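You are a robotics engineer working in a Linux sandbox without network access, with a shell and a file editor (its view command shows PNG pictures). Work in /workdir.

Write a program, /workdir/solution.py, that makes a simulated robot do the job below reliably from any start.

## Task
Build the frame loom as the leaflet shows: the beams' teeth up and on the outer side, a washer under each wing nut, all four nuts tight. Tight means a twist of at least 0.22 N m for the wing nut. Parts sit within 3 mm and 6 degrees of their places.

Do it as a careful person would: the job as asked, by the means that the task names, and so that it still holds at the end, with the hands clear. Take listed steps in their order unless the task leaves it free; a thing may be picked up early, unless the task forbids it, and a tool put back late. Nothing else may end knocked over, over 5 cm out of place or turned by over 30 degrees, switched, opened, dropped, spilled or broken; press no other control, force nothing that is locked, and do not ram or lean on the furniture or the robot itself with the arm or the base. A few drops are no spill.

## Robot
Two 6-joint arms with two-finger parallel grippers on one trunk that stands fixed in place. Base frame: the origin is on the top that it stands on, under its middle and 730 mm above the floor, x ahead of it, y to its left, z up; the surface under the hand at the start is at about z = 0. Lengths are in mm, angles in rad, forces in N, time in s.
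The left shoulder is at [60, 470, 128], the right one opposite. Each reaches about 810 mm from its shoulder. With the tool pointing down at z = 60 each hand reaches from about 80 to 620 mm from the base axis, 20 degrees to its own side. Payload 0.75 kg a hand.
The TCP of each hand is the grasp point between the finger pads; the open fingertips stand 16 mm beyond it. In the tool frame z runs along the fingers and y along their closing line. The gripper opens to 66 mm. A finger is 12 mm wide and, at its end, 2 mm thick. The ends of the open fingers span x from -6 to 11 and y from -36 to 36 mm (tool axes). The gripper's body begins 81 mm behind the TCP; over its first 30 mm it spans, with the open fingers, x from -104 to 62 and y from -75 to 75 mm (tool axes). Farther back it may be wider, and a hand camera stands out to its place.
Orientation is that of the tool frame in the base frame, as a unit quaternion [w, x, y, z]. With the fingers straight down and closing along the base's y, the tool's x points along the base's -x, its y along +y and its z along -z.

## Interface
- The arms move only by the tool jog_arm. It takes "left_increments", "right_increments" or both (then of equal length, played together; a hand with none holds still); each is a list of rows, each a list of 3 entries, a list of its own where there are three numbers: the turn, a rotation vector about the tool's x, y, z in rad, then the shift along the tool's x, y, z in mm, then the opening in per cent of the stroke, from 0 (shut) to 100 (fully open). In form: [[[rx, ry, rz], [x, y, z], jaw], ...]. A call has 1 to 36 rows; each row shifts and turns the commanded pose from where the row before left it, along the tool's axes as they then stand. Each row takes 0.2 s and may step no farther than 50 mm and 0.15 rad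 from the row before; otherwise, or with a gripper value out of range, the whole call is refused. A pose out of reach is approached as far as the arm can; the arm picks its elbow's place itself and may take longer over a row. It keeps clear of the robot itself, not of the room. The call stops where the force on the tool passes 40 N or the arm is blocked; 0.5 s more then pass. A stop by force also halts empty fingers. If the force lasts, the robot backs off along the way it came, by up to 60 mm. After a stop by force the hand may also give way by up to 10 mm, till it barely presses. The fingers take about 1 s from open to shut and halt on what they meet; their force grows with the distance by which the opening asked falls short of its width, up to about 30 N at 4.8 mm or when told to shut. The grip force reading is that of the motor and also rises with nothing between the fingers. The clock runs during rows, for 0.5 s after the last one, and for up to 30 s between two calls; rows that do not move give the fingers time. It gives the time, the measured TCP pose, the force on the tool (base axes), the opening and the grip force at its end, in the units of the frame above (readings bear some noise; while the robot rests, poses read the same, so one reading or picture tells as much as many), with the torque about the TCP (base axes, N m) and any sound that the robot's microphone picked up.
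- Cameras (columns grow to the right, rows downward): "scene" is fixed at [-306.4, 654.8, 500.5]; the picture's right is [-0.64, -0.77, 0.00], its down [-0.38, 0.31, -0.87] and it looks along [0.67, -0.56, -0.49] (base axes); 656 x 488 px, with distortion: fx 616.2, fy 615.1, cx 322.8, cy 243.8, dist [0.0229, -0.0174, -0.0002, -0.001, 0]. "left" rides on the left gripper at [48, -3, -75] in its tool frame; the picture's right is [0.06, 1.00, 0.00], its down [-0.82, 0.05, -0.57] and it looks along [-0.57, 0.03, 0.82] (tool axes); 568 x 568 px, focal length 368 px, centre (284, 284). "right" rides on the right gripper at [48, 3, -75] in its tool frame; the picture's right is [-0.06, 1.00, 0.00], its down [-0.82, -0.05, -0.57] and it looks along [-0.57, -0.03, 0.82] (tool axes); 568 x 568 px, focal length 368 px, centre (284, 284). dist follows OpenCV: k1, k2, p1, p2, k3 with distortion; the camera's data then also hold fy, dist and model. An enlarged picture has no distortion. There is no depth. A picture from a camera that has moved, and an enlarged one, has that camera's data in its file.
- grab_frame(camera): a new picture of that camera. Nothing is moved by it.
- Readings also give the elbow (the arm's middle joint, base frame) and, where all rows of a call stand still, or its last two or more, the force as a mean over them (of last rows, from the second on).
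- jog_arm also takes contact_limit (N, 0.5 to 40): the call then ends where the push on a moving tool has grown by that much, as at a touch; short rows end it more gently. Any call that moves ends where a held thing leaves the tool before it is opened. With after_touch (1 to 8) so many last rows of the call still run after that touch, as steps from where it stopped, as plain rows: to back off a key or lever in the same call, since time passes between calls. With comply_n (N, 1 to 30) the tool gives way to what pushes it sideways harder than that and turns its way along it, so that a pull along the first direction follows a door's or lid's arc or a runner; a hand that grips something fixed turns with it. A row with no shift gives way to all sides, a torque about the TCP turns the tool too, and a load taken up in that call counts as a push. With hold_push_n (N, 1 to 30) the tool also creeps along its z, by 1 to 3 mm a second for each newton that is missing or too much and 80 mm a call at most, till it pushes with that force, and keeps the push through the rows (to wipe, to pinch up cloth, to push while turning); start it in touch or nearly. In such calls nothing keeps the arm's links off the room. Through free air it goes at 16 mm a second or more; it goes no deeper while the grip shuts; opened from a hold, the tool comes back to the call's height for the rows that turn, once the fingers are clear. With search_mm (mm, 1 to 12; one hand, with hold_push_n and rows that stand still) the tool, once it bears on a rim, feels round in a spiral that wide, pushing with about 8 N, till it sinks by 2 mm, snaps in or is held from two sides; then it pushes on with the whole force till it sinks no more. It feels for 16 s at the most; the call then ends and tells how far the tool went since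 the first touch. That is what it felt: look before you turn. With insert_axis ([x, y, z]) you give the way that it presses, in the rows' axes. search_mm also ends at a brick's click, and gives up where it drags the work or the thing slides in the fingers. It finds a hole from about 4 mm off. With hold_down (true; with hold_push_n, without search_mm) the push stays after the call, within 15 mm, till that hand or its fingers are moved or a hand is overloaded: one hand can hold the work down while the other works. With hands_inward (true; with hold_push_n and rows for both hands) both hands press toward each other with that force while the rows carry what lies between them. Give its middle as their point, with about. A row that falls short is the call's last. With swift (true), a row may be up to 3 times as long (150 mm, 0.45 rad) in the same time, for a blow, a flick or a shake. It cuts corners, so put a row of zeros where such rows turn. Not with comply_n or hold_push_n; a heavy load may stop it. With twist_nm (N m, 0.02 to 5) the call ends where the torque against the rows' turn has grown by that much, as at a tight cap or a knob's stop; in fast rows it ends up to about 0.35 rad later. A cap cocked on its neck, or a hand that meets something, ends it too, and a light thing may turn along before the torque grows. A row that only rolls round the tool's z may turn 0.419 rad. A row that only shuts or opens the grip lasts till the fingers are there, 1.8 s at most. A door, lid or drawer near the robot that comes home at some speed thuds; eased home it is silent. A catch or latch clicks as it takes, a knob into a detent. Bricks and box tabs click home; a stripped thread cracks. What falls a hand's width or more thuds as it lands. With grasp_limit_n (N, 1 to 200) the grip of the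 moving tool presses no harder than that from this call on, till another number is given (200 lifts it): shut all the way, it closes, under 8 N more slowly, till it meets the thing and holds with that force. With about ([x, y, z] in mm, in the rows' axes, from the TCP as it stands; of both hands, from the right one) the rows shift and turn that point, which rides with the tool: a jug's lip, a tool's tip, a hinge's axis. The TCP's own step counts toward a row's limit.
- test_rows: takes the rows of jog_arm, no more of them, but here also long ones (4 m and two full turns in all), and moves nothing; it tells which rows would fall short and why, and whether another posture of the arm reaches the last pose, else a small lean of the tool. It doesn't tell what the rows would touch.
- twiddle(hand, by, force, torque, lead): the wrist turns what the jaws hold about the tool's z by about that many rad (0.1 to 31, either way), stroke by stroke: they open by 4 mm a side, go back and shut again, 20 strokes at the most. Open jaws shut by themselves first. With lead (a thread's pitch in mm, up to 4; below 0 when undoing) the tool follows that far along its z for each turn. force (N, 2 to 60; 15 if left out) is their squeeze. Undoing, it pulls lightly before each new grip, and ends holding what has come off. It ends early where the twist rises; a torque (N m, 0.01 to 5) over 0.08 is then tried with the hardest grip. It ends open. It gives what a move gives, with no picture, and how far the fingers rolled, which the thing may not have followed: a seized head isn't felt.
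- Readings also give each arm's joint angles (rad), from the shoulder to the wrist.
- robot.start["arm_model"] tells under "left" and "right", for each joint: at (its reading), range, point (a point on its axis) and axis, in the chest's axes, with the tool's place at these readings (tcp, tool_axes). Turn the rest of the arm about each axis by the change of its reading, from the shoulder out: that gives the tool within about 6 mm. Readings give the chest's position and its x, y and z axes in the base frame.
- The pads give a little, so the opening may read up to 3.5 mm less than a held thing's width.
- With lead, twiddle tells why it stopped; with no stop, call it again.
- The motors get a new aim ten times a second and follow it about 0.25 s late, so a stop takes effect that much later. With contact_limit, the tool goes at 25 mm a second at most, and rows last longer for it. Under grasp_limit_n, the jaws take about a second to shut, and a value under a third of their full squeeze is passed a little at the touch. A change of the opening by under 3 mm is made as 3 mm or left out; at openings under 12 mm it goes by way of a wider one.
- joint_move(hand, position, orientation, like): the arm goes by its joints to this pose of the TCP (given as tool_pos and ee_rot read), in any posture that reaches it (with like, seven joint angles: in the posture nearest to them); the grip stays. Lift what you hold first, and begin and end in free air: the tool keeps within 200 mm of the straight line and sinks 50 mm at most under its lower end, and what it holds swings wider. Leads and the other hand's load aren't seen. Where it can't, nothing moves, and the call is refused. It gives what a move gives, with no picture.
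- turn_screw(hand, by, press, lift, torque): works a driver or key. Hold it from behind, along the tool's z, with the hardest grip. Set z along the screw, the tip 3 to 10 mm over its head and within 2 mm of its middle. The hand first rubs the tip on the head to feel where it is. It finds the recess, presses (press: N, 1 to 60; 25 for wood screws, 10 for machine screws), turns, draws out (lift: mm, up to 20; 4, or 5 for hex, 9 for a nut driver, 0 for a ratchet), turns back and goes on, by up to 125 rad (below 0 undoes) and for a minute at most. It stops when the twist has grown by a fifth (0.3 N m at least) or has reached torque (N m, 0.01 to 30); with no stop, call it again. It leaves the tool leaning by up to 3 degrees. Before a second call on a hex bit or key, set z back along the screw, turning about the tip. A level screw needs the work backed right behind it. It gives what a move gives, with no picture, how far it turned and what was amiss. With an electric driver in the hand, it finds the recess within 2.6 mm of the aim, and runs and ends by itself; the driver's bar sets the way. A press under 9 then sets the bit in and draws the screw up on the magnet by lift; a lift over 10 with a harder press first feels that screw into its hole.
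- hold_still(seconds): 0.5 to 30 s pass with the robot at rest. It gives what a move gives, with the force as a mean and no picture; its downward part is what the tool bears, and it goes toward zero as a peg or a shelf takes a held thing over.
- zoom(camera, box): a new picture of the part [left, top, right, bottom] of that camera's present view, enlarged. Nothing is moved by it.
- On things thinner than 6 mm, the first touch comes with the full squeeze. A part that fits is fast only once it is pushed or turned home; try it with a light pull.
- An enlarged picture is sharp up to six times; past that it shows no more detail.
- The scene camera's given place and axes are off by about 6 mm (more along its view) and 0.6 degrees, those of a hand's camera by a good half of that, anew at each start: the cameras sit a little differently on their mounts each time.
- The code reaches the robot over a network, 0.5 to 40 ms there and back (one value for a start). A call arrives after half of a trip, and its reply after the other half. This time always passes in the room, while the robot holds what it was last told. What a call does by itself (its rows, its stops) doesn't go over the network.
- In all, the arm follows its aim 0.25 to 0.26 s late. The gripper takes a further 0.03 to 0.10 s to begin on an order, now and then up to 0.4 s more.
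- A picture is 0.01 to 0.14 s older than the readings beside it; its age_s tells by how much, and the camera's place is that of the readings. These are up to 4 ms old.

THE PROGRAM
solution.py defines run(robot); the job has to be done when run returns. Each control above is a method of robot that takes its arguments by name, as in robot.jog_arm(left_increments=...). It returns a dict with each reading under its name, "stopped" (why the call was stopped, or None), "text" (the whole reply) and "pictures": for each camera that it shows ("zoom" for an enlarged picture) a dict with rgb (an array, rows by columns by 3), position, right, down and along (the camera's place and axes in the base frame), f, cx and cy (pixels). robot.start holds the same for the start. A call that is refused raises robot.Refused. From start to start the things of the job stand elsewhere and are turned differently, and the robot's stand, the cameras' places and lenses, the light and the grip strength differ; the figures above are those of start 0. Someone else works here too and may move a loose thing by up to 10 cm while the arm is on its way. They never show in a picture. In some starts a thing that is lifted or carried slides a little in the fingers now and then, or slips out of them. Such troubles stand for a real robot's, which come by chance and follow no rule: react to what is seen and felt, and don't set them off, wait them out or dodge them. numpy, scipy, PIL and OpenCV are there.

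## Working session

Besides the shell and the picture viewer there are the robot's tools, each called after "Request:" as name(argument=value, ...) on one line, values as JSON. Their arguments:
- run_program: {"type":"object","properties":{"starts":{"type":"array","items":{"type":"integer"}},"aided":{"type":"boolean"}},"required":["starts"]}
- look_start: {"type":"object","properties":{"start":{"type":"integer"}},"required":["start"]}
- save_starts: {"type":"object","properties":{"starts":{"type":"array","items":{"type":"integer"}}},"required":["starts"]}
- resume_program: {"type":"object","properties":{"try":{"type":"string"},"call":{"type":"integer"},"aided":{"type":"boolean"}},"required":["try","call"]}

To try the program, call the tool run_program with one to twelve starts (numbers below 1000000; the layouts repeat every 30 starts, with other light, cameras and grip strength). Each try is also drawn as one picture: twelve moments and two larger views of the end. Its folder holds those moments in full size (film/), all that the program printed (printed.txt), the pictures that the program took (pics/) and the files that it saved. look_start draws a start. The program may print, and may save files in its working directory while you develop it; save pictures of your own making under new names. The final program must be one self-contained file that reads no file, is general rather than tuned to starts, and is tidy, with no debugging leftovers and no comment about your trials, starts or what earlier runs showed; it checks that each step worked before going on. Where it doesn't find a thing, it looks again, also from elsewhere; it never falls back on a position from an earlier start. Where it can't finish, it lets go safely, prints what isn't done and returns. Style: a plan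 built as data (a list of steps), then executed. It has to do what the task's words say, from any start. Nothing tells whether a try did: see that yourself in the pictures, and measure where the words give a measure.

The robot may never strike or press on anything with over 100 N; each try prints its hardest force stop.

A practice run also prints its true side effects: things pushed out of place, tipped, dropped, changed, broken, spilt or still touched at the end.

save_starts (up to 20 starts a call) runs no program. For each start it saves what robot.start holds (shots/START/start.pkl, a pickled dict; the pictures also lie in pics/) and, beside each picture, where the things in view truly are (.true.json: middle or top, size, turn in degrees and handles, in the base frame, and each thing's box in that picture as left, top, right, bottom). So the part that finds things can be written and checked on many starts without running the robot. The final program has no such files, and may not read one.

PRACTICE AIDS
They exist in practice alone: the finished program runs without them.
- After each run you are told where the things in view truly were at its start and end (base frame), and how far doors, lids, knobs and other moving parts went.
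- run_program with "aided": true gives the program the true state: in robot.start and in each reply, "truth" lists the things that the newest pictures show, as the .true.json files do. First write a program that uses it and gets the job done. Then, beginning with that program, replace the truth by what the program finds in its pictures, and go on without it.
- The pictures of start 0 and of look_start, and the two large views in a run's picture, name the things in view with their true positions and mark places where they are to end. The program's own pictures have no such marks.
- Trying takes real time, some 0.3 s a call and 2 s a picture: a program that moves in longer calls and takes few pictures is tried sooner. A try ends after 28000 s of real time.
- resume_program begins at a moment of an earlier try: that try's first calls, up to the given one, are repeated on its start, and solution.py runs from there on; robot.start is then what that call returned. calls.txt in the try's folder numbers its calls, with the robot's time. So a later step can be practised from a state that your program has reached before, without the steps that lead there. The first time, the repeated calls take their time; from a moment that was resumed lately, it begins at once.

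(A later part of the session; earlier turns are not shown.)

View /workdir/tmp/a.jpg

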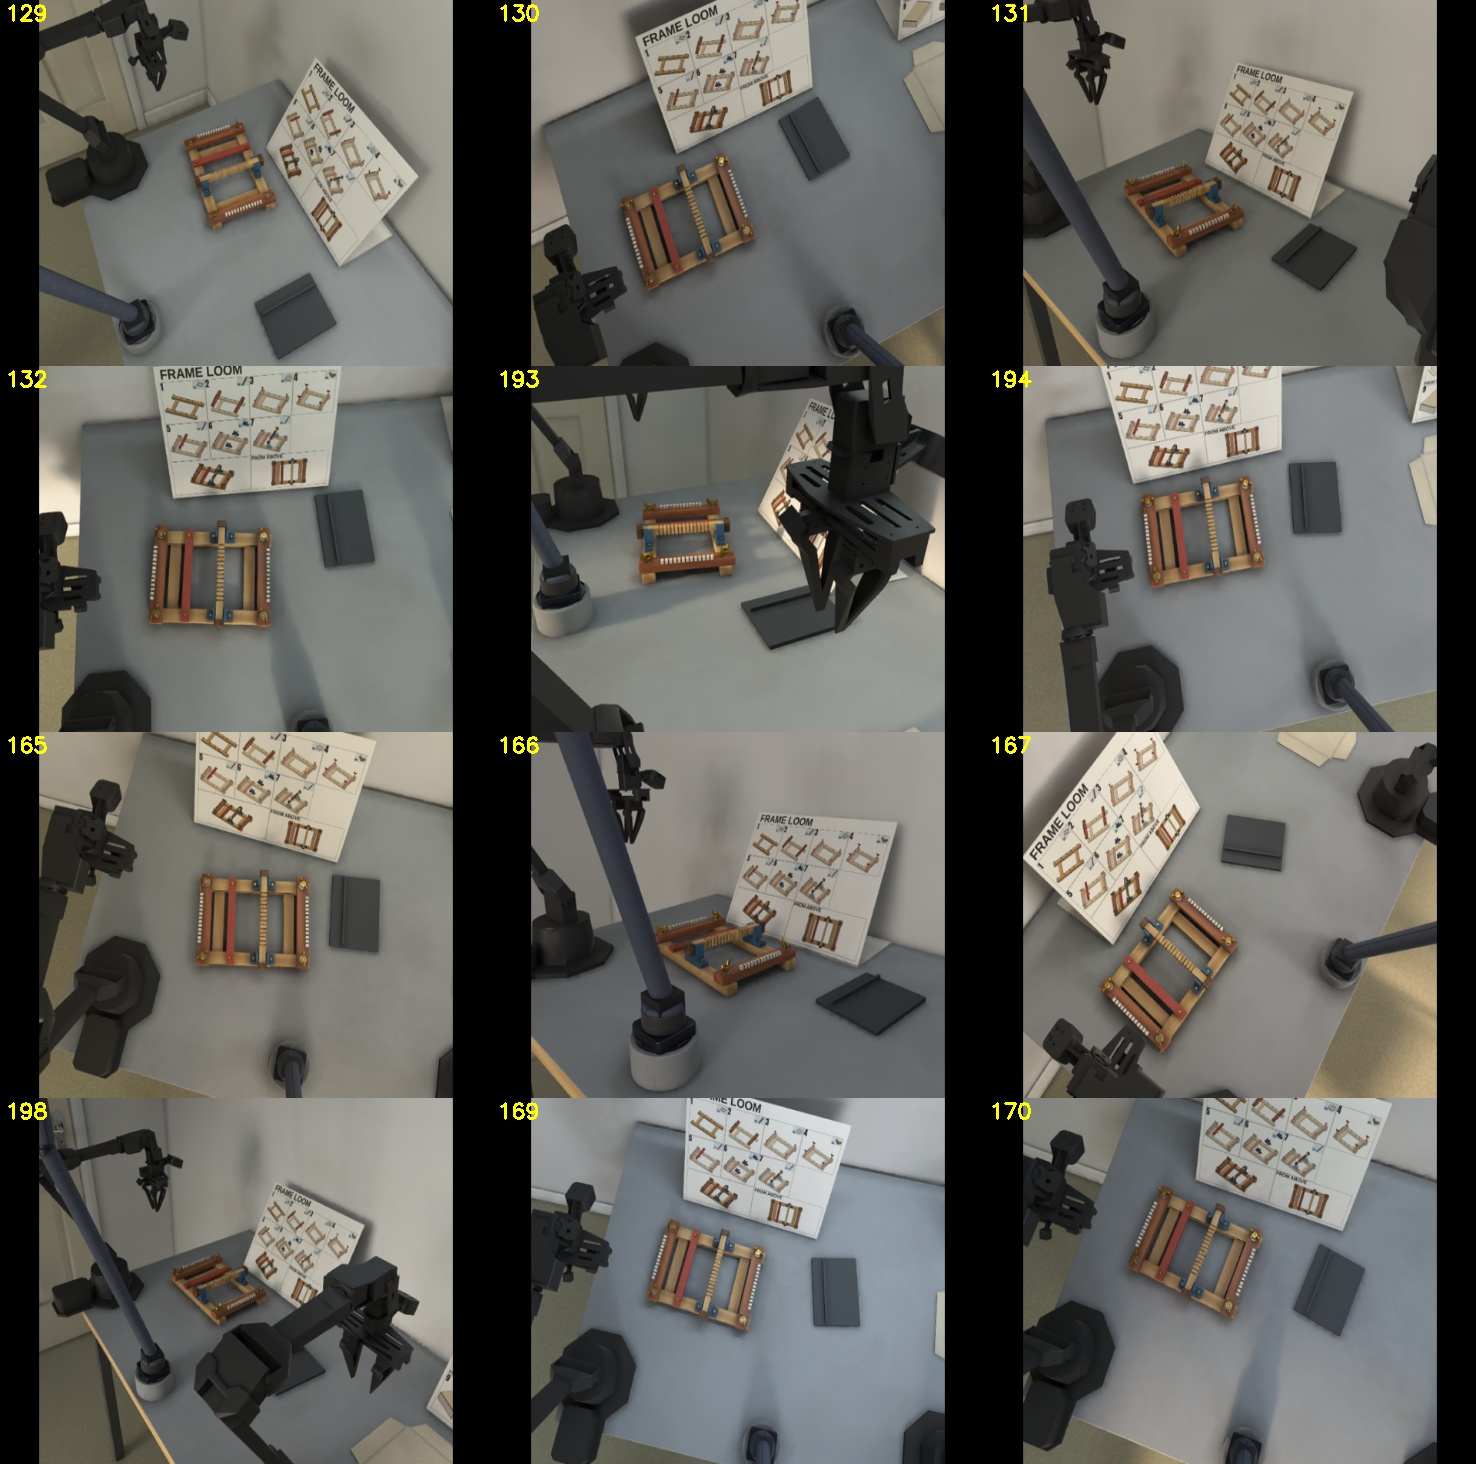

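```bash
cd /workdir; wc -l src/*.py; cat src/80_plan.py; grep -n "def bar_shape" -A14 src/25_parts.py; ls src
```

```text
    92 src/10_geometry.py
   124 src/20_shapes.py
   193 src/25_parts.py
   299 src/30_vision.py
   324 src/40_arm.py
   323 src/50_bench.py
   506 src/60_hands.py
   437 src/70_loom.py
    51 src/80_plan.py
  2349 total


# ---------------------------------------------------------------- the plan

TRIES = 30


def plan(job):
    """The leaflet's steps, as (what is to be done, action, arguments)."""
    near, every = np.sign(job.frame.T[1, 0]), range(0, 360, 30)
    beams = [Seat(WARP_BEAM, 130 * end, 0, RAIL, [90 - 90 * end], BOLT_TOP - RAIL) for end in (near, -near)]
    washers = [Seat(WASHER, x, y, BEAM_TOP, every, BOLT_TOP - BEAM_TOP) for x, y in BOLTS]
    nuts = [Seat(NUT, x, y, BEAM_TOP + 1.6, every, BOLT_TOP - BEAM_TOP - 1.6) for x, y in BOLTS]
    stick = Seat(STICK, -60, 0, RAIL, [0, 180], PEG_TOP - RAIL)
    blocks = [Seat(BLOCK, 25, y, RAIL, [0, 180], PEG_TOP - RAIL) for y in (-85, 85)]
    bar = Seat(BAR, 25, 0, RAIL + 20, [0, 180], 16, blocks)
    return [('first warp beam', job.mount, beams[:1]),
            ('frame within reach', job.draw_frame, []),
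            ('second warp beam', job.mount, beams[1:]),
            *[('washer %d' % (i + 1), job.mount, [seat]) for i, seat in enumerate(washers)],
            *[('wing nut %d' % (i + 1), job.tighten, [seat]) for i, seat in enumerate(nuts)],
            ('lease stick', job.mount, [stick]),
            *[('heddle block %d' % (i + 1), job.mount, [seat]) for i, seat in enumerate(blocks)],
            ('heddle bar', job.mount, [bar])]


def attempt(job, name, action, arguments):
    """Does one step, setting things right and trying anew where it fails; tells whether it got done."""
    for tried in range(TRIES):
        try:
            if tried:
                job.recover()
            action(*arguments)
            return True
        except Exception as trouble:
            print('%s: %s' % (name, trouble))
            note('TROUBLE', name, trouble, '' if isinstance(trouble, (Trouble, Stopped)) else __import__('traceback').format_exc())
    return False


def run(robot):
    job = Loom(robot)
    undone = ['finding the frame']
    if attempt(job, 'looking round', job.survey, []):
        steps = plan(job)
        while steps and attempt(job, *steps[0]):
            steps.pop(0)
        undone = [name for name, _, _ in steps]
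    attempt(job, 'freeing the hands', job.recover, [])
    attempt(job, 'drawing back', job.retire, [])
    print('Not done: ' + ', '.join(undone) if undone else 'The loom is built.')
35:def bar_shape():
36-    s = Shape(1.0)
37-    s.box(0, 0, 16, 196, 4, 20, WOOD, 0.6)
38-    for y in (-104.5, 104.5):
39-        s.box(0, y, 24, 13, 0, 24, CAP, 1.0)
40-    return s.done()
41-
42-
43-def block_shape():
44-    s = Shape(0.5)
45-    s.box(0, 0, 64, 20, 0, 8.9, BLUE, 0.5)
46-    s.box(0, 0, 32, 20, 7, 24, BLUE, 0.5)
47-    for side in (-1, 1):
48-        s.plate([(side * x, z) for x, z in ((8.6, 22), (16, 22), (16, 40), (10.45, 40), (8.6, 37))], 20, BLUE, 0.5)
49-        s.hole(side * 23, 0, 3.45, 0, 8.9)
10_geometry.py
20_shapes.py
25_parts.py
30_vision.py
40_arm.py
50_bench.py
60_hands.py
70_loom.py
80_plan.py
```

```bash
cd /workdir; cat src/7*.py
```

```text
# ---------------------------------------------------------------- the loom

REACH = 535.0
PECKS = [(0, 0)] * 3 + [(1, 0), (-1, 0), (0, 1), (0, -1), (1.2, 1.2), (-1.2, -1.2), (-1.2, 1.2), (1.2, -1.2)]
TIGHT = 0.31


class Seat:
    """A part's place on the frame, the yaws in which it fits, how far it slides on, and the loose seats under it."""

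    def __init__(self, kind, x, y, z, yaws, depth, below=()):
        self.kind, self.depth, self.below, self.part, self.tries = kind, depth, below, None, 0
        self.poses = [flat(x, y, rad(yaw), z) for yaw in yaws]


class Loom(Hands):
    """Mounts the parts on the frame. The left hand mounts; the right hand passes it what lies on its side."""

    @property
    def frame(self):
        return self.all(FRAME)[0]

    def loose(self, kind):
        things = [thing for thing in self.all(kind) if thing.parent is None and not thing.lost]
        return sorted(things, key=lambda thing: norm(thing.middle - self.frame.middle))

    def seatings(self, seat, local):
        """The poses in the frame at which the left hand can seat a part that it holds so, easiest first."""
        ways = []
        for place in seat.poses:
            T = self.frame.T @ place @ inv(local)
            cost = strain(self.left, T, shift(z=seat.depth + 30) @ T)
            if cost < np.inf:
                cost += 0.4 * (1 + T[:3, 0] @ unit(self.frame.middle - T[:3, 3]))
                cost += 9 * (seat.kind is NUT and self.left.solve(T)[5] > -0.4)
                ways.append((cost, T, place))
        parts = [thing for thing in self.things if thing.kind in KINDS]
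        for cost, T, place in sorted(ways, key=lambda way: way[0]):
            if cost < 3.5 and self.clearance(hand_shape(STROKE), T, parts) > 8:
                yield place

    def seating(self, seat, local):
        for place in self.seatings(seat, local):
            return place
        raise Trouble('the hand cannot reach the seat of the %s' % seat.kind.name)

    def mounting_hold(self, thing, seat, most, skip=()):
        """A hold of the left hand with which the thing can go straight to its seat."""
        if thing.upright:
            for hold in self.holds([self.left], thing, MOUNTING):
                if hold.cost < most and self.fits_in(hold, skip) and any(True for _ in self.seatings(seat, hold.local)):
                    return hold
        return None

    def fetch(self, seat):
        """Gets a part for the seat into the left hand."""
        def ready(there, thing):
            return self.mounting_hold(there, seat, 0.7, [thing])

        for _ in range(6):
            if not self.loose(seat.kind):
                self.search(seat.kind)
            things = [thing for thing in self.obstacles(seat) if thing.kind is seat.kind] or self.loose(seat.kind)
            for thing in things:
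                hold = self.mounting_hold(thing, seat, 1.6)
                if hold:
                    return self.pick(hold)
            if not (seat.kind is WASHER and self.pass_washer(things, ready) or self.prepare(things, ready)):
                self.inspect(things)
                break
        raise Trouble('no %s can be taken' % seat.kind.name)

    def prepare(self, things, wanted):
        """Makes one move that brings one of the things nearer to standing where it is wanted, if there is one."""
        def slanting(there):
            return sum(abs(hold.pitch) > 0.6 and hold.cost < 1.5 for hold, _ in self.slants(there, [thing])) > (thing.kind is NUT) * 2

        for thing in things:
            way, near = self.move if thing.upright else self.stand_up, RELAY if thing.shape.size < 50 else thing.middle
            if way(thing, near, lambda there: wanted(there, thing)):
                return True
        for thing in things:
            near = RELAY - 100 * EY if thing.shape.size < 50 else thing.middle
            if not thing.upright and (self.roll_over(thing, RELAY) if thing.kind.brink(thing.T) is not None
                                      else not slanting(thing) and self.move(thing, near, slanting)):
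                return True
        things = [thing for thing in things if thing.kind is not BLOCK and not self.perch(thing)]
        return any(map(self.tip_off, things)) or any(map(self.drag, things))

    def pass_washer(self, washers, ready):
        """Lays a washer on a heddle block's prong, where the left hand gets a deep grip on it; or sets a block for that."""
        holds = [hold for washer in washers for hold in self.holds([self.right], washer, MOVING, (0, -20, 20, -36, 36))]
        holds = list(islice(filter(self.fits_in, sorted(holds, key=lambda hold: hold.rank)), 4))
        out, _, height = RIDGES[BLOCK]

        def way(block, stand_in=None):
            self.things.append(block)
            try:
                for hold, x, turn in product(holds, (out, -out), (0, np.pi)):
                    place = block.T @ flat(x, 0, turn - np.arctan2(*hold.grip.axis[1::-1]), height)
                    T = place @ inv(hold.local)
                    if (strain(self.right, T, shift(z=HOVER) @ T) < 1.2 and ready(Thing(WASHER, place), stand_in)
                            and self.admits(T, 30, 18, [hold.thing, stand_in])):
                        return hold, place
                return None
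            finally:
                self.things.pop()

        blocks = [block for block in self.loose(BLOCK) if block not in map(self.perch, washers)]
        for block in blocks:
            found = block.upright and way(block)
            if found:
                self.pick(found[0])
                self.put(self.right, found[1], block)
                return True
        return bool(holds) and self.prepare(blocks, way)

    def tiltings(self, block, skip):
        """Holds by which a heddle block can be tilted where it stands, each with the poses that the hand goes through."""
        for hold in self.holds(self.arms, block, TURNING, (-29, 29)):
            raised = shift(z=10) @ hold.T
            tilted = raised @ PAD @ pose(rot_y(-2.2 * hold.pitch)) @ inv(PAD)
            if strain(hold.arm, tilted) < 2 and self.fits_in(hold, skip) and self.admits(tilted, 32, 32, [block, *skip]):
                yield hold, (raised, tilted, shift(z=HOVER) @ raised)

    def tip_off(self, thing):
        """Tilts the heddle block on or at which the thing has come to lie, or moves it for that; tells whether it did."""
        near = [block for block in self.loose(BLOCK) if block.shape.distance(apply(inv(block.T), [thing.middle]), 9) < 9]
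        for block in near:
            for hold, poses in self.tiltings(block, [thing]):
                note('TIP', thing, block.middle)
                thing.lost = True
                self.pick(hold)
                for T in poses:
                    hold.arm.line(T)
                self.set_aside(hold.arm, block.middle + 70 * unit(RELAY - block.middle))
                return True
            lie = inv(block.T) @ thing.T
            if self.move(block, RELAY, lambda there: any(self.tiltings(there, [block, thing]))):
                thing.local, thing.lost = block.T @ lie, True
                return True
        return False

    def locate_frame(self, arm, view):
        guess = levelled(self.frame.T)
        spread = spread_about(guess, view.T[:3, 3], 1.5, 0.3) + spread_of(3, 0, 0, 1.5)
        if not any(self.fit(self.frame, view, [guess], spread * (mm / 5) ** 2, mm) for mm in (5, 16)):
            self.frame.lost = True
            raise Trouble('the frame is not where it was')

    def vantage(self, T):
        """A pose near T from which the left hand's camera sees the frame past what the hand holds."""
        arm, outward = self.left, np.sign(T[:3, 1] @ (T[:3, 3] - self.frame.middle))
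        for far in (65, -60) if arm.held.shape.size > 50 else ():
            P = T @ shift(far, 30 * outward)
            if strain(arm, P) < 2.5 and all(self.room(arm, step, arm.opening, 9) > 8 for step in between(T, P, 15)):
                return P
        return T @ shift(y=16 * outward * (arm.held.shape.size > 25))

    def approach(self, seat):
        """Carries the part to just over its seat; gives a function for the hand's pose at a height over it."""
        arm, thing = self.left, self.left.held
        place = self.seating(seat, thing.local)

        def goal(up):
            return shift(z=up) @ self.frame.T @ place @ inv(thing.local)

        self.travel(arm, self.vantage(goal(seat.depth + 22)))
        arm.rest()
        if not self.locate_held(arm):
            raise Trouble('the %s does not lie well in the hand' % thing.kind.name)
        self.locate_frame(arm, arm.look(apply(self.frame.T @ place, thing.shape.tips), 45))
        arm.line(goal(seat.depth + 21))
        return goal

    def height(self, goal):
        return apply(self.left.T, TIP)[2] - apply(goal(0), TIP)[2]

    def centred(self, seat):
        """Whether the nut or washer in the hand is seen to have the bolt's end in its hole."""
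        arm, thing = self.left, self.left.held
        arm.rest()
        self.locate_held(arm)
        self.locate_frame(arm, arm.look(apply(thing.T, thing.shape.tips), 45))
        off = apply(inv(self.frame.T), thing.T[:3, 3]) - [*seat.poses[0][:2, 3], BOLT_TOP]
        note('CENTRED', off)
        return norm(off[:2]) < 1.2 and off[2] < (-0.55 if seat.kind is NUT else -1.4)

    def slide_on(self, seat, peck):
        """One try at sliding the part on, shifted by peck; tells whether it went on."""
        arm, goal = self.left, self.approach(seat)
        foot = apply(arm.held.local, arm.held.shape.tips * [1, 1, 0])
        self.align(arm, shift(*peck) @ goal(seat.depth), (7.5, 4.5, 2.3), foot, 0.9)
        arm.creep(shift(*peck) @ goal(seat.depth - 5), TIP, 1.2)
        sunk = seat.depth - self.height(goal)
        note('PECK', arm.held, peck, sunk, np.array(arm.robot.last['left_force']))
        if seat.kind is NUT or seat.kind is WASHER and 1 < sunk <= 2.8:
            if self.centred(seat):
                return True
        elif sunk > 2.8:
            home = max(0, lowest(arm.held.shape, goal(0) @ arm.held.local) - lowest(hand_shape(STROKE), goal(0)))
            for enough in (1.2, 2.2):
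                arm.creep(goal(home - 1), TIP, 3)
                note('HOME', home, self.height(goal), np.array(arm.robot.last['left_force']))
                if self.height(goal) < home + enough:
                    return True
                if self.height(goal) > home + 3.5:
                    break
        arm.line(shift(z=seat.depth + 15 - self.height(goal)) @ arm.T, 6)
        return False

    def obstacles(self, seat):
        """The loose things that lie in the way of a part to this seat."""
        way = [shift(z=up) @ self.frame.T @ seat.poses[0] for up in (3, 14, 25)]
        return [thing for kind in KINDS[2:] for thing in self.loose(kind)
                if any(self.clearance(seat.kind.shape, T, set(self.things) - {thing}, 2) < 1 for T in way)]

    def clear(self, seat):
        """Takes other things off the seat; a part of the right kind that has fallen into it may stay."""
        for thing in self.obstacles(seat):
            local = inv(self.frame.T) @ thing.T
            if thing.kind is not seat.kind:
                note('CLEAR', thing, thing.T)
                if not self.move(thing, thing.middle if thing.shape.size > 50 else RELAY, lambda _: True):
                    self.drag(thing)
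                    self.inspect([thing])
                if thing in self.obstacles(seat):
                    raise Trouble('the %s lies in the way' % thing.kind.name)
            elif any(norm(gap(place, local) / [3, 3, seat.depth, 0.3, 0.3, 0.3]) < 1 for place in seat.poses):
                thing.tried[seat] += 1
                if thing.tried[seat] == 1:
                    seat.part, thing.parent, thing.local = thing, self.frame, local

    def mount(self, seat):
        """Fetches a part and slides it on to its bolts or pegs, or into its slots. A nut gets its first half turn."""
        arm = self.left
        if not seat.part:
            seat.tries += 1
            for below in seat.below if seat.tries > 1 else ():
                self.mount(below)
            if norm((self.frame.T @ seat.poses[0])[:2, 3] - arm.shoulder[:2, 3]) > REACH + 20:
                self.draw_frame()
            self.clear(seat)
        if not seat.part:
            self.fetch(seat)
            if not any(self.slide_on(seat, peck) for peck in PECKS):
                raise Trouble('the %s does not go on' % seat.kind.name)
            if seat.kind is NUT:
                arm.roll(np.pi, 0.2)
            seat.part = arm.held
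            self.release(arm, self.frame)
        self.confirm(seat)

    def sits(self, arm, seat):
        """Whether the part is seen in its seat from where the hand is; a nut may sit at any turn and height."""
        thing = seat.part
        place = thing.local = min(seat.poses, key=lambda place: norm(gap(place, thing.local)[3:]))
        arm.rest()
        view = arm.look(apply(thing.T, thing.shape.tips), 40 if arm.T[2, 3] < 130 else 300)
        self.locate_frame(arm, view)
        if thing.shape.size < 25:
            view = arm.look(apply(thing.T, thing.shape.tips), 9)
        if seat.kind is NUT:
            guesses = [thing.T @ flat(0, 0, rad(yaw), up) for yaw in range(0, 180, 30) for up in (0, 5)]
            found = inv(self.frame.T) @ best_fit(thing.shape, guesses, spread_of(0.7, 2, 2, 20), view, 4).T
            place = thing.local = flat(*place[:2, 3], yaw_of(found), min(found[2, 3], BOLT_TOP - 1.5))
        spread = spread_of(1.5, 0.3, 3 if seat.kind is NUT else 0.5, 0.01 if seat.kind is WASHER else 1.5)
        thing.lost = not self.fit(thing, view, [thing.T], spread, 4)
        note('CONFIRM', thing, not thing.lost, inv(place) @ thing.local, place[2, 3])
        if thing.lost or norm(gap(place, thing.local) / [2.5, 2.5, 2.5, 0.1, 0.1, 0.1]) > 1:
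            return False
        thing.local = place
        return True

    def confirm(self, seat):
        """Sees that the part sits in its seat, from further off too before it is given up."""
        thing = seat.part
        if norm(apply(self.left.T, TIP) - thing.middle) < 90 and self.sits(self.left, seat):
            return
        for arm, T in self.lookouts(apply(self.frame.T, seat.poses[0][:3, 3]))[:2]:
            self.travel(arm, T, STROKE)
            if self.sits(arm, seat):
                return
        thing.attach(None, thing.T)
        seat.part = None
        raise Trouble('the %s does not sit in its place' % thing.kind.name)

    def wrench(self, end, idle):
        """Turns the nut on in small steps, up to the joint angle end; tells whether it got tight."""
        arm, twists, yaw = self.left, [0.0], yaw_of(self.frame.T)
        arm.settle()
        while arm.q[5] < end:
            arm.roll(rad(5))
            twists.append(arm.twist - idle)
            note('TWIST', deg(arm.q[5]), twists[-1], arm.opening)
            if min(twists[-2:]) > TIGHT - 0.03 and np.mean(twists[-2:]) > TIGHT:
                return True
            if twists[-1] > 0.15:
                self.locate_frame(arm, arm.look())
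                if abs(wrap(yaw_of(self.frame.T) - yaw)) > rad(3):
                    if np.mean(twists[-2:]) < TIGHT - 0.05:
                        raise Trouble('the frame turns with the nut')
                    return True
        return False

    def follow_nut(self, nut):
        """The frame creeps while a nut is turned; a picture of the nut tells how far."""
        view = self.left.look(apply(nut.T, nut.shape.tips), 9)
        guesses = [nut.T @ flat(0, 0, rad(yaw), up) for yaw in (-25, 0, 25) for up in (0, -4)]
        f = best_fit(nut.shape, guesses, spread_of(2, 2, 2, 20), view, 4)
        note('FOLLOW', f.share, int(f.count), inv(nut.T) @ f.T)
        if f.share > 0.6 and f.count > 60:
            self.frame.local = shift(*(f.T - nut.T)[:2, 3]) @ self.frame.local

    def screw_down(self, seat):
        """Turns the nut by half turns, gripping its hub between the wings, till it is tight."""
        arm, nut = self.left, seat.part

        def goal():
            ways = [self.frame.T @ pointing((*nut.local[:2, 3], BOLT_TOP + 13), yaw_of(nut.local) + turn)
                    for turn in (0, np.pi)]
            return min(ways, key=lambda T: abs(backward(inv(arm.base) @ T)[5] + np.pi / 2))

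        def descend():
            self.align(arm, goal(), (4, 0), [TIP], 2.5, 2.5)
            arm.settle()

        self.travel(arm, shift(z=28) @ goal(), 42)
        descend()
        idle = [0.06]
        for _ in range(20):
            start = arm.aim[5]
            arm.grip(0)
            note('STROKE', apply(inv(self.frame.T) @ arm.T, 16 * EZ) - nut.local[:3, 3] * [1, 1, 0], deg(arm.q[5]), arm.opening, idle[-1])
            if not 9.5 < arm.opening < 15.5:
                raise Trouble('the fingers missed the wing nut on its bolt')
            try:
                arm.roll(min(np.pi, LIMITS[1, 5] - start), 0.2, twist_nm=0.15)
                idle.append(arm.twist)
            except Stopped:
                if self.wrench(min(start + np.pi, LIMITS[1, 5]), np.median(idle)):
                    break
            arm.grip(42)
            arm.roll(max(-np.pi, LIMITS[0, 5] - arm.aim[5]))
            self.follow_nut(nut)
            if norm(apply(arm.T, TIP) - apply(goal(), TIP)) < 3.2:
                arm.trim(goal())
            else:
                descend()
        else:
            raise Trouble('the wing nut does not get tight')
        arm.roll(arm.q[5] - arm.aim[5])
        arm.grip(30)
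        arm.line(shift(z=HOVER) @ arm.T, 20)

    def tighten(self, seat):
        """Puts a nut on its bolt, if there is none, and screws it down tight."""
        self.mount(seat)
        self.screw_down(seat)
        self.confirm(seat)
        if seat.part.local[2, 3] > seat.poses[0][2, 3] + 1.3:
            raise Trouble('the wing nut is not down on its washer')

    def workable(self, T, reach):
        """Whether the left hand can turn right round over each bolt of a frame at T."""
        bolts = apply(T, [(x, y, BEAM_TOP + 16) for x, y in BOLTS])
        spans = norm(bolts[:, :2] - self.left.shoulder[:2, 3], axis=1)
        fixed = [thing for thing in self.things if thing.kind not in KINDS]
        return spans.max() < reach and spans.min() > 230 and all(
            thing.shape.distance(apply(inv(thing.T), [bolt + up * EZ]), 200) > 120
            for thing in fixed for bolt in bolts for up in (85, 140))

    def frame_berth(self):
        """A workable place for the frame with little in its way, what it sweeps over, and what to clear, top first."""
        frame, ways = self.frame, []
        start = outline_of(apply(frame.T, frame.shape.tips))
        others = [(thing, thing.footprints()) for thing in self.things
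                  if thing is not frame and thing.parent is None and thing.known]
        for x, y, turn in product(range(-180, 41, 10), range(-20, 221, 10), (0, -12, 12, -24, 24)):
            T = levelled(nudge(frame.T, np.r_[x, y, 0, 0, 0, rad(turn)]))
            if self.workable(T, REACH):
                sweep = outline_of(np.vstack([start, outline_of(apply(T, frame.shape.tips), 14)]))
                met = [thing for thing, outlines in others if overlap([sweep], outlines)]
                if all(thing.kind.grips for thing in met):
                    cost = np.hypot(x, y) + 2 * abs(turn) + sum(50 + thing.shape.size / 2 for thing in met)
                    ways.append((cost, T, sweep, met))
        if not ways:
            raise Trouble('there is no place for the frame')
        _, T, sweep, met = min(ways, key=lambda way: way[0])
        on_top = [nut for nut in self.loose(NUT) if any(overlap(nut.footprints(), thing.footprints()) for thing in met)]
        return T, sweep, on_top + met

    def draw_frame(self):
        """Slides the frame to where the left hand reaches all of it, clearing its way first."""
        arm, frame = self.left, self.frame
        for _ in range(8):
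            if self.workable(frame.T, REACH + 14):
                return
            place, sweep, met = self.frame_berth()
            if not met:
                self.travel(arm, next(T for owner, T in self.lookouts(place[:3, 3]) if owner is arm), STROKE)
                self.review(arm)
                place, sweep, met = self.frame_berth()
            note('FRAME', frame.T, '->', place, *met)
            if met:
                wider = [outline_of(sweep, 8)]
                if not any(self.move(thing, thing.middle, lambda there: True, wider) for thing in met):
                    break
                continue
            holds = [hold for hold in self.holds([arm], frame, MOVING) if self.fits_in(hold)
                     and strain(arm, place @ inv(hold.local)) < 1.5]
            if not holds:
                break
            self.pick(holds[0])
            arm.line(place @ inv(frame.local), 8, learn=False)
            self.release(arm)
            frame.local = levelled(frame.T)
            arm.rest()
            self.locate_frame(arm, arm.look())
        raise Trouble('the frame cannot be brought within reach')

    def recover(self):
        """Frees the hands and looks for what has got lost, so that a step can begin anew."""
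        for arm in self.arms:
            if arm.held or lowest(hand_shape(STROKE), arm.T) < 70:
                self.empty(arm)
        for kind in KINDS:
            if any(thing.lost and thing.tried['search'] < 2 for thing in self.all(kind)):
                self.search(kind)
        if any(frame.lost for frame in self.all(FRAME)):
            raise Trouble('the frame is not to be found')

    def retire(self):
        for arm in self.arms:
            self.park(arm)
```

```bash
cd /workdir; grep -h "CONFIRM.*heddle bar" runs/05[0-3]_start*/printed.txt runs/04[5-9]_start*/printed.txt | cut -c1-170 | tail -70; sed -n 1,140p src/60_hands.py
```

```text
# ---------------------------------------------------------------- reaching and looking

# x, y (mirrored for the right arm), z; heading, pitch and roll of the hand in degrees
HIGH_STATIONS = [(326, 133, 361, 155, 30, 0), (433, 257, 311, -155, 35, 0), (326, 377, 341, -155, 30, 0),
                 (189, 205, 312, -155, 25, 0), (176, 109, 295, 90, 15, 0), (337, 220, 325, 0, 0, 0),
                 (350, 550, 330, 155, 35, 0), (250, 470, 340, 30, 10, 0)]
LOW_STATIONS = [(390, 190, 205, -55, 5, 10), (340, 150, 205, 60, 0, -10), (300, 230, 140, 0, -15, 0),
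                (290, 110, 160, 40, 15, 15), (320, 140, 150, -25, -5, -18), (410, 240, 125, 70, 10, 0),
                (410, 230, 125, -75, 10, 0), (250, 130, 125, 20, -20, 0)]
PARKED = (260, 470, 230, 0, 0, 0)


class Trouble(Exception):
    """Something did not go as planned; the step looks again and tries anew."""


def pointing(p, yaw, pitch=0.0, roll=0.0):
    """A pose of the tool with the fingers down; at yaw 0 its camera is on the robot's side."""
    return pose(rot_z(yaw) @ np.diag([-1.0, 1, -1]) @ rot_y(pitch) @ rot_x(roll), p)


def heading(arm, point):
    return np.arctan2(point[1] - arm.shoulder[1, 3], point[0] - arm.shoulder[0, 3])


def station(arm, x, y, z, yaw, pitch, roll):
    side = 1 if arm.side == 'left' else -1
    return pointing((x, side * y, z), heading(arm, (x, side * y)) + side * rad(yaw), rad(pitch), side * rad(roll))


def strain(arm, *poses):
    """How awkward the worst of the poses is for the arm; infinite out of reach."""
    worst = 0.0
    for q in map(arm.solve, poses):
        if q is None or q[4] < 0.3 or q[2] < 0.6 or abs(q[5]) > 2.9:
            return np.inf
        forearm = apply(arm.shoulder, np.linspace(*(chain(q)[i][:3, 3] for i in (2, 4)), 8))
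        if norm(forearm[:, :2], axis=1).min() < 85:
            return np.inf
        worst = max(worst, 4 * max(0, 1.1 - q[2]) + max(0, abs(q[5]) - 2.2) + 2 * max(0, 0.7 - q[4]) + 0.5 * abs(q[3]))
    return worst


class Eyes(Bench):
    """Takes the two hands and their cameras round among the things."""

    def __init__(self, robot):
        super().__init__()
        self.robot = robot
        self.left, self.right = self.arms = Arm(robot, 'left'), Arm(robot, 'right')

    def room(self, arm, T, jaw, most):
        """How near the hand at T, and what it holds, come to the other things."""
        most = self.clearance(hand_shape(round(jaw)), T, [arm.held], most)
        return self.clearance(arm.held.shape, T @ arm.held.local, [arm.held], most) if arm.held else most

    def over(self, arm, T, height):
        """Joint angles for T lifted till all of the hand is at this height, and drawn in if need be."""
        low = min([lowest(hand_shape(STROKE), T)] + ([lowest(arm.held.shape, T @ arm.held.local)] if arm.held else []))
        inward = -rot_z(heading(arm, T[:3, 3])) @ EX
        for back in range(0, 200, 15):
            q = arm.solve(shift(*(back * inward + max(0, height - low) * EZ)) @ T, 0.3)
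            if q is not None and q[2] > 0.55:
                return q
        return None

    def travel(self, arm, T, jaw=None):
        """Takes the hand to T, over whatever lies between; the other hand makes way first."""
        if norm(T[:2, 3] - station(arm, *PARKED)[:2, 3]) > 1:
            self.park(self.left if arm is self.right else self.right)
        goal = arm.solve(T)
        widest, routes = max(arm.opening, jaw or 0), []
        middle = [station(arm, 320, 240, 20, 0, 0, 0)]
        for height, via in ((30, []), (62, []), (85, []), (110, []), (85, middle), (140, []), (140, middle), (220, middle)):
            stops = [arm.q] + [self.over(arm, P, height) for P in (arm.T, *via, T)] + [goal]
            if all(q is not None for q in stops):
                way = [arm.tool_at(q) for a, b in zip(stops[1:], stops[2:-1]) for q in joint_steps(a, b, 20)]
                room = min(min(self.room(arm, P, widest, 14), lowest(hand_shape(STROKE), P)) for P in way)
                routes.append((room, stops))
                if room >= 14:
                    break
        room, stops = max(routes, key=lambda route: route[0], default=(-np.inf, None))
        note('travel', arm.side, T, 'room', room, len(routes))
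        if room <= 0 and room < self.room(arm, arm.T, widest, 2) - 2:
            raise Trouble('there is no free way to a place')
        for a, b in zip(stops, stops[1:]):
            if abs(a - b).max() > 0.004:
                arm.swing(b, jaw=jaw if a is not stops[0] else None)
        if jaw is not None and arm.jaw != jaw:
            arm.grip(jaw)

    def park(self, arm):
        if norm(arm.T[:2, 3] - station(arm, *PARKED)[:2, 3]) > 60:
            self.travel(arm, station(arm, *PARKED))

    def survey(self):
        """Calibrates both arms on the things while looking round, and finds all the things."""
        views = []
        for arm in self.arms:
            arm.jump(arm.solve(station(arm, *PARKED)))
        for arm, marks in zip(self.arms, ((FRAME, STICK, BAR), (BOARD, FRAME, STICK))):
            own = []
            for stop in HIGH_STATIONS + LOW_STATIONS:
                arm.swing(arm.solve(station(arm, *stop)), jaw=STROKE)
                arm.rest()
                own.append(arm.look())
            arm.swing(arm.solve(station(arm, *PARKED)))
            self.sight_fingers(arm, own)
            for view in own:
                self.sight_marks(arm, view, marks)
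            views += [(arm, view) for view in own]
        views = [arm.place(view) for arm, view in views]
        if not self.all(LEAFLET):
            self.find_leaflet(views)
        self.gather(views)
        if self.missing(FRAME):
            raise Trouble('the frame is not to be found')

    def lookouts(self, point):
        """Poses from which a camera sees the table round the point, then those that take in all of it."""
        near = []
        for arm, yaw in product(self.arms, range(-150, 151, 50)):
            T = pointing((0, 0, 0), heading(arm, point) + rad(yaw), rad(20))
            T = shift(point[0], point[1]) @ T @ arm.mount @ shift(z=-270) @ inv(arm.mount)
            if strain(arm, T) < 1.5 and self.room(arm, T, STROKE, 30) >= 30:
                near.append((strain(arm, T) + abs(yaw) / 200, arm, T))
        near = [way[1:] for way in sorted(near, key=lambda way: way[0])]
        return near[:5:2] + [(arm, station(arm, *stop)) for stops in (HIGH_STATIONS, LOW_STATIONS)
                             for arm in self.arms for stop in stops]

    def review(self, arm):
        """Brings what is known up to date with a picture from where the hand is."""
        arm.rest()
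        view = arm.look()
        self.doubt(view)
        self.gather([view])
        if self.missing(WASHER):
            self.pry(arm, view)
```

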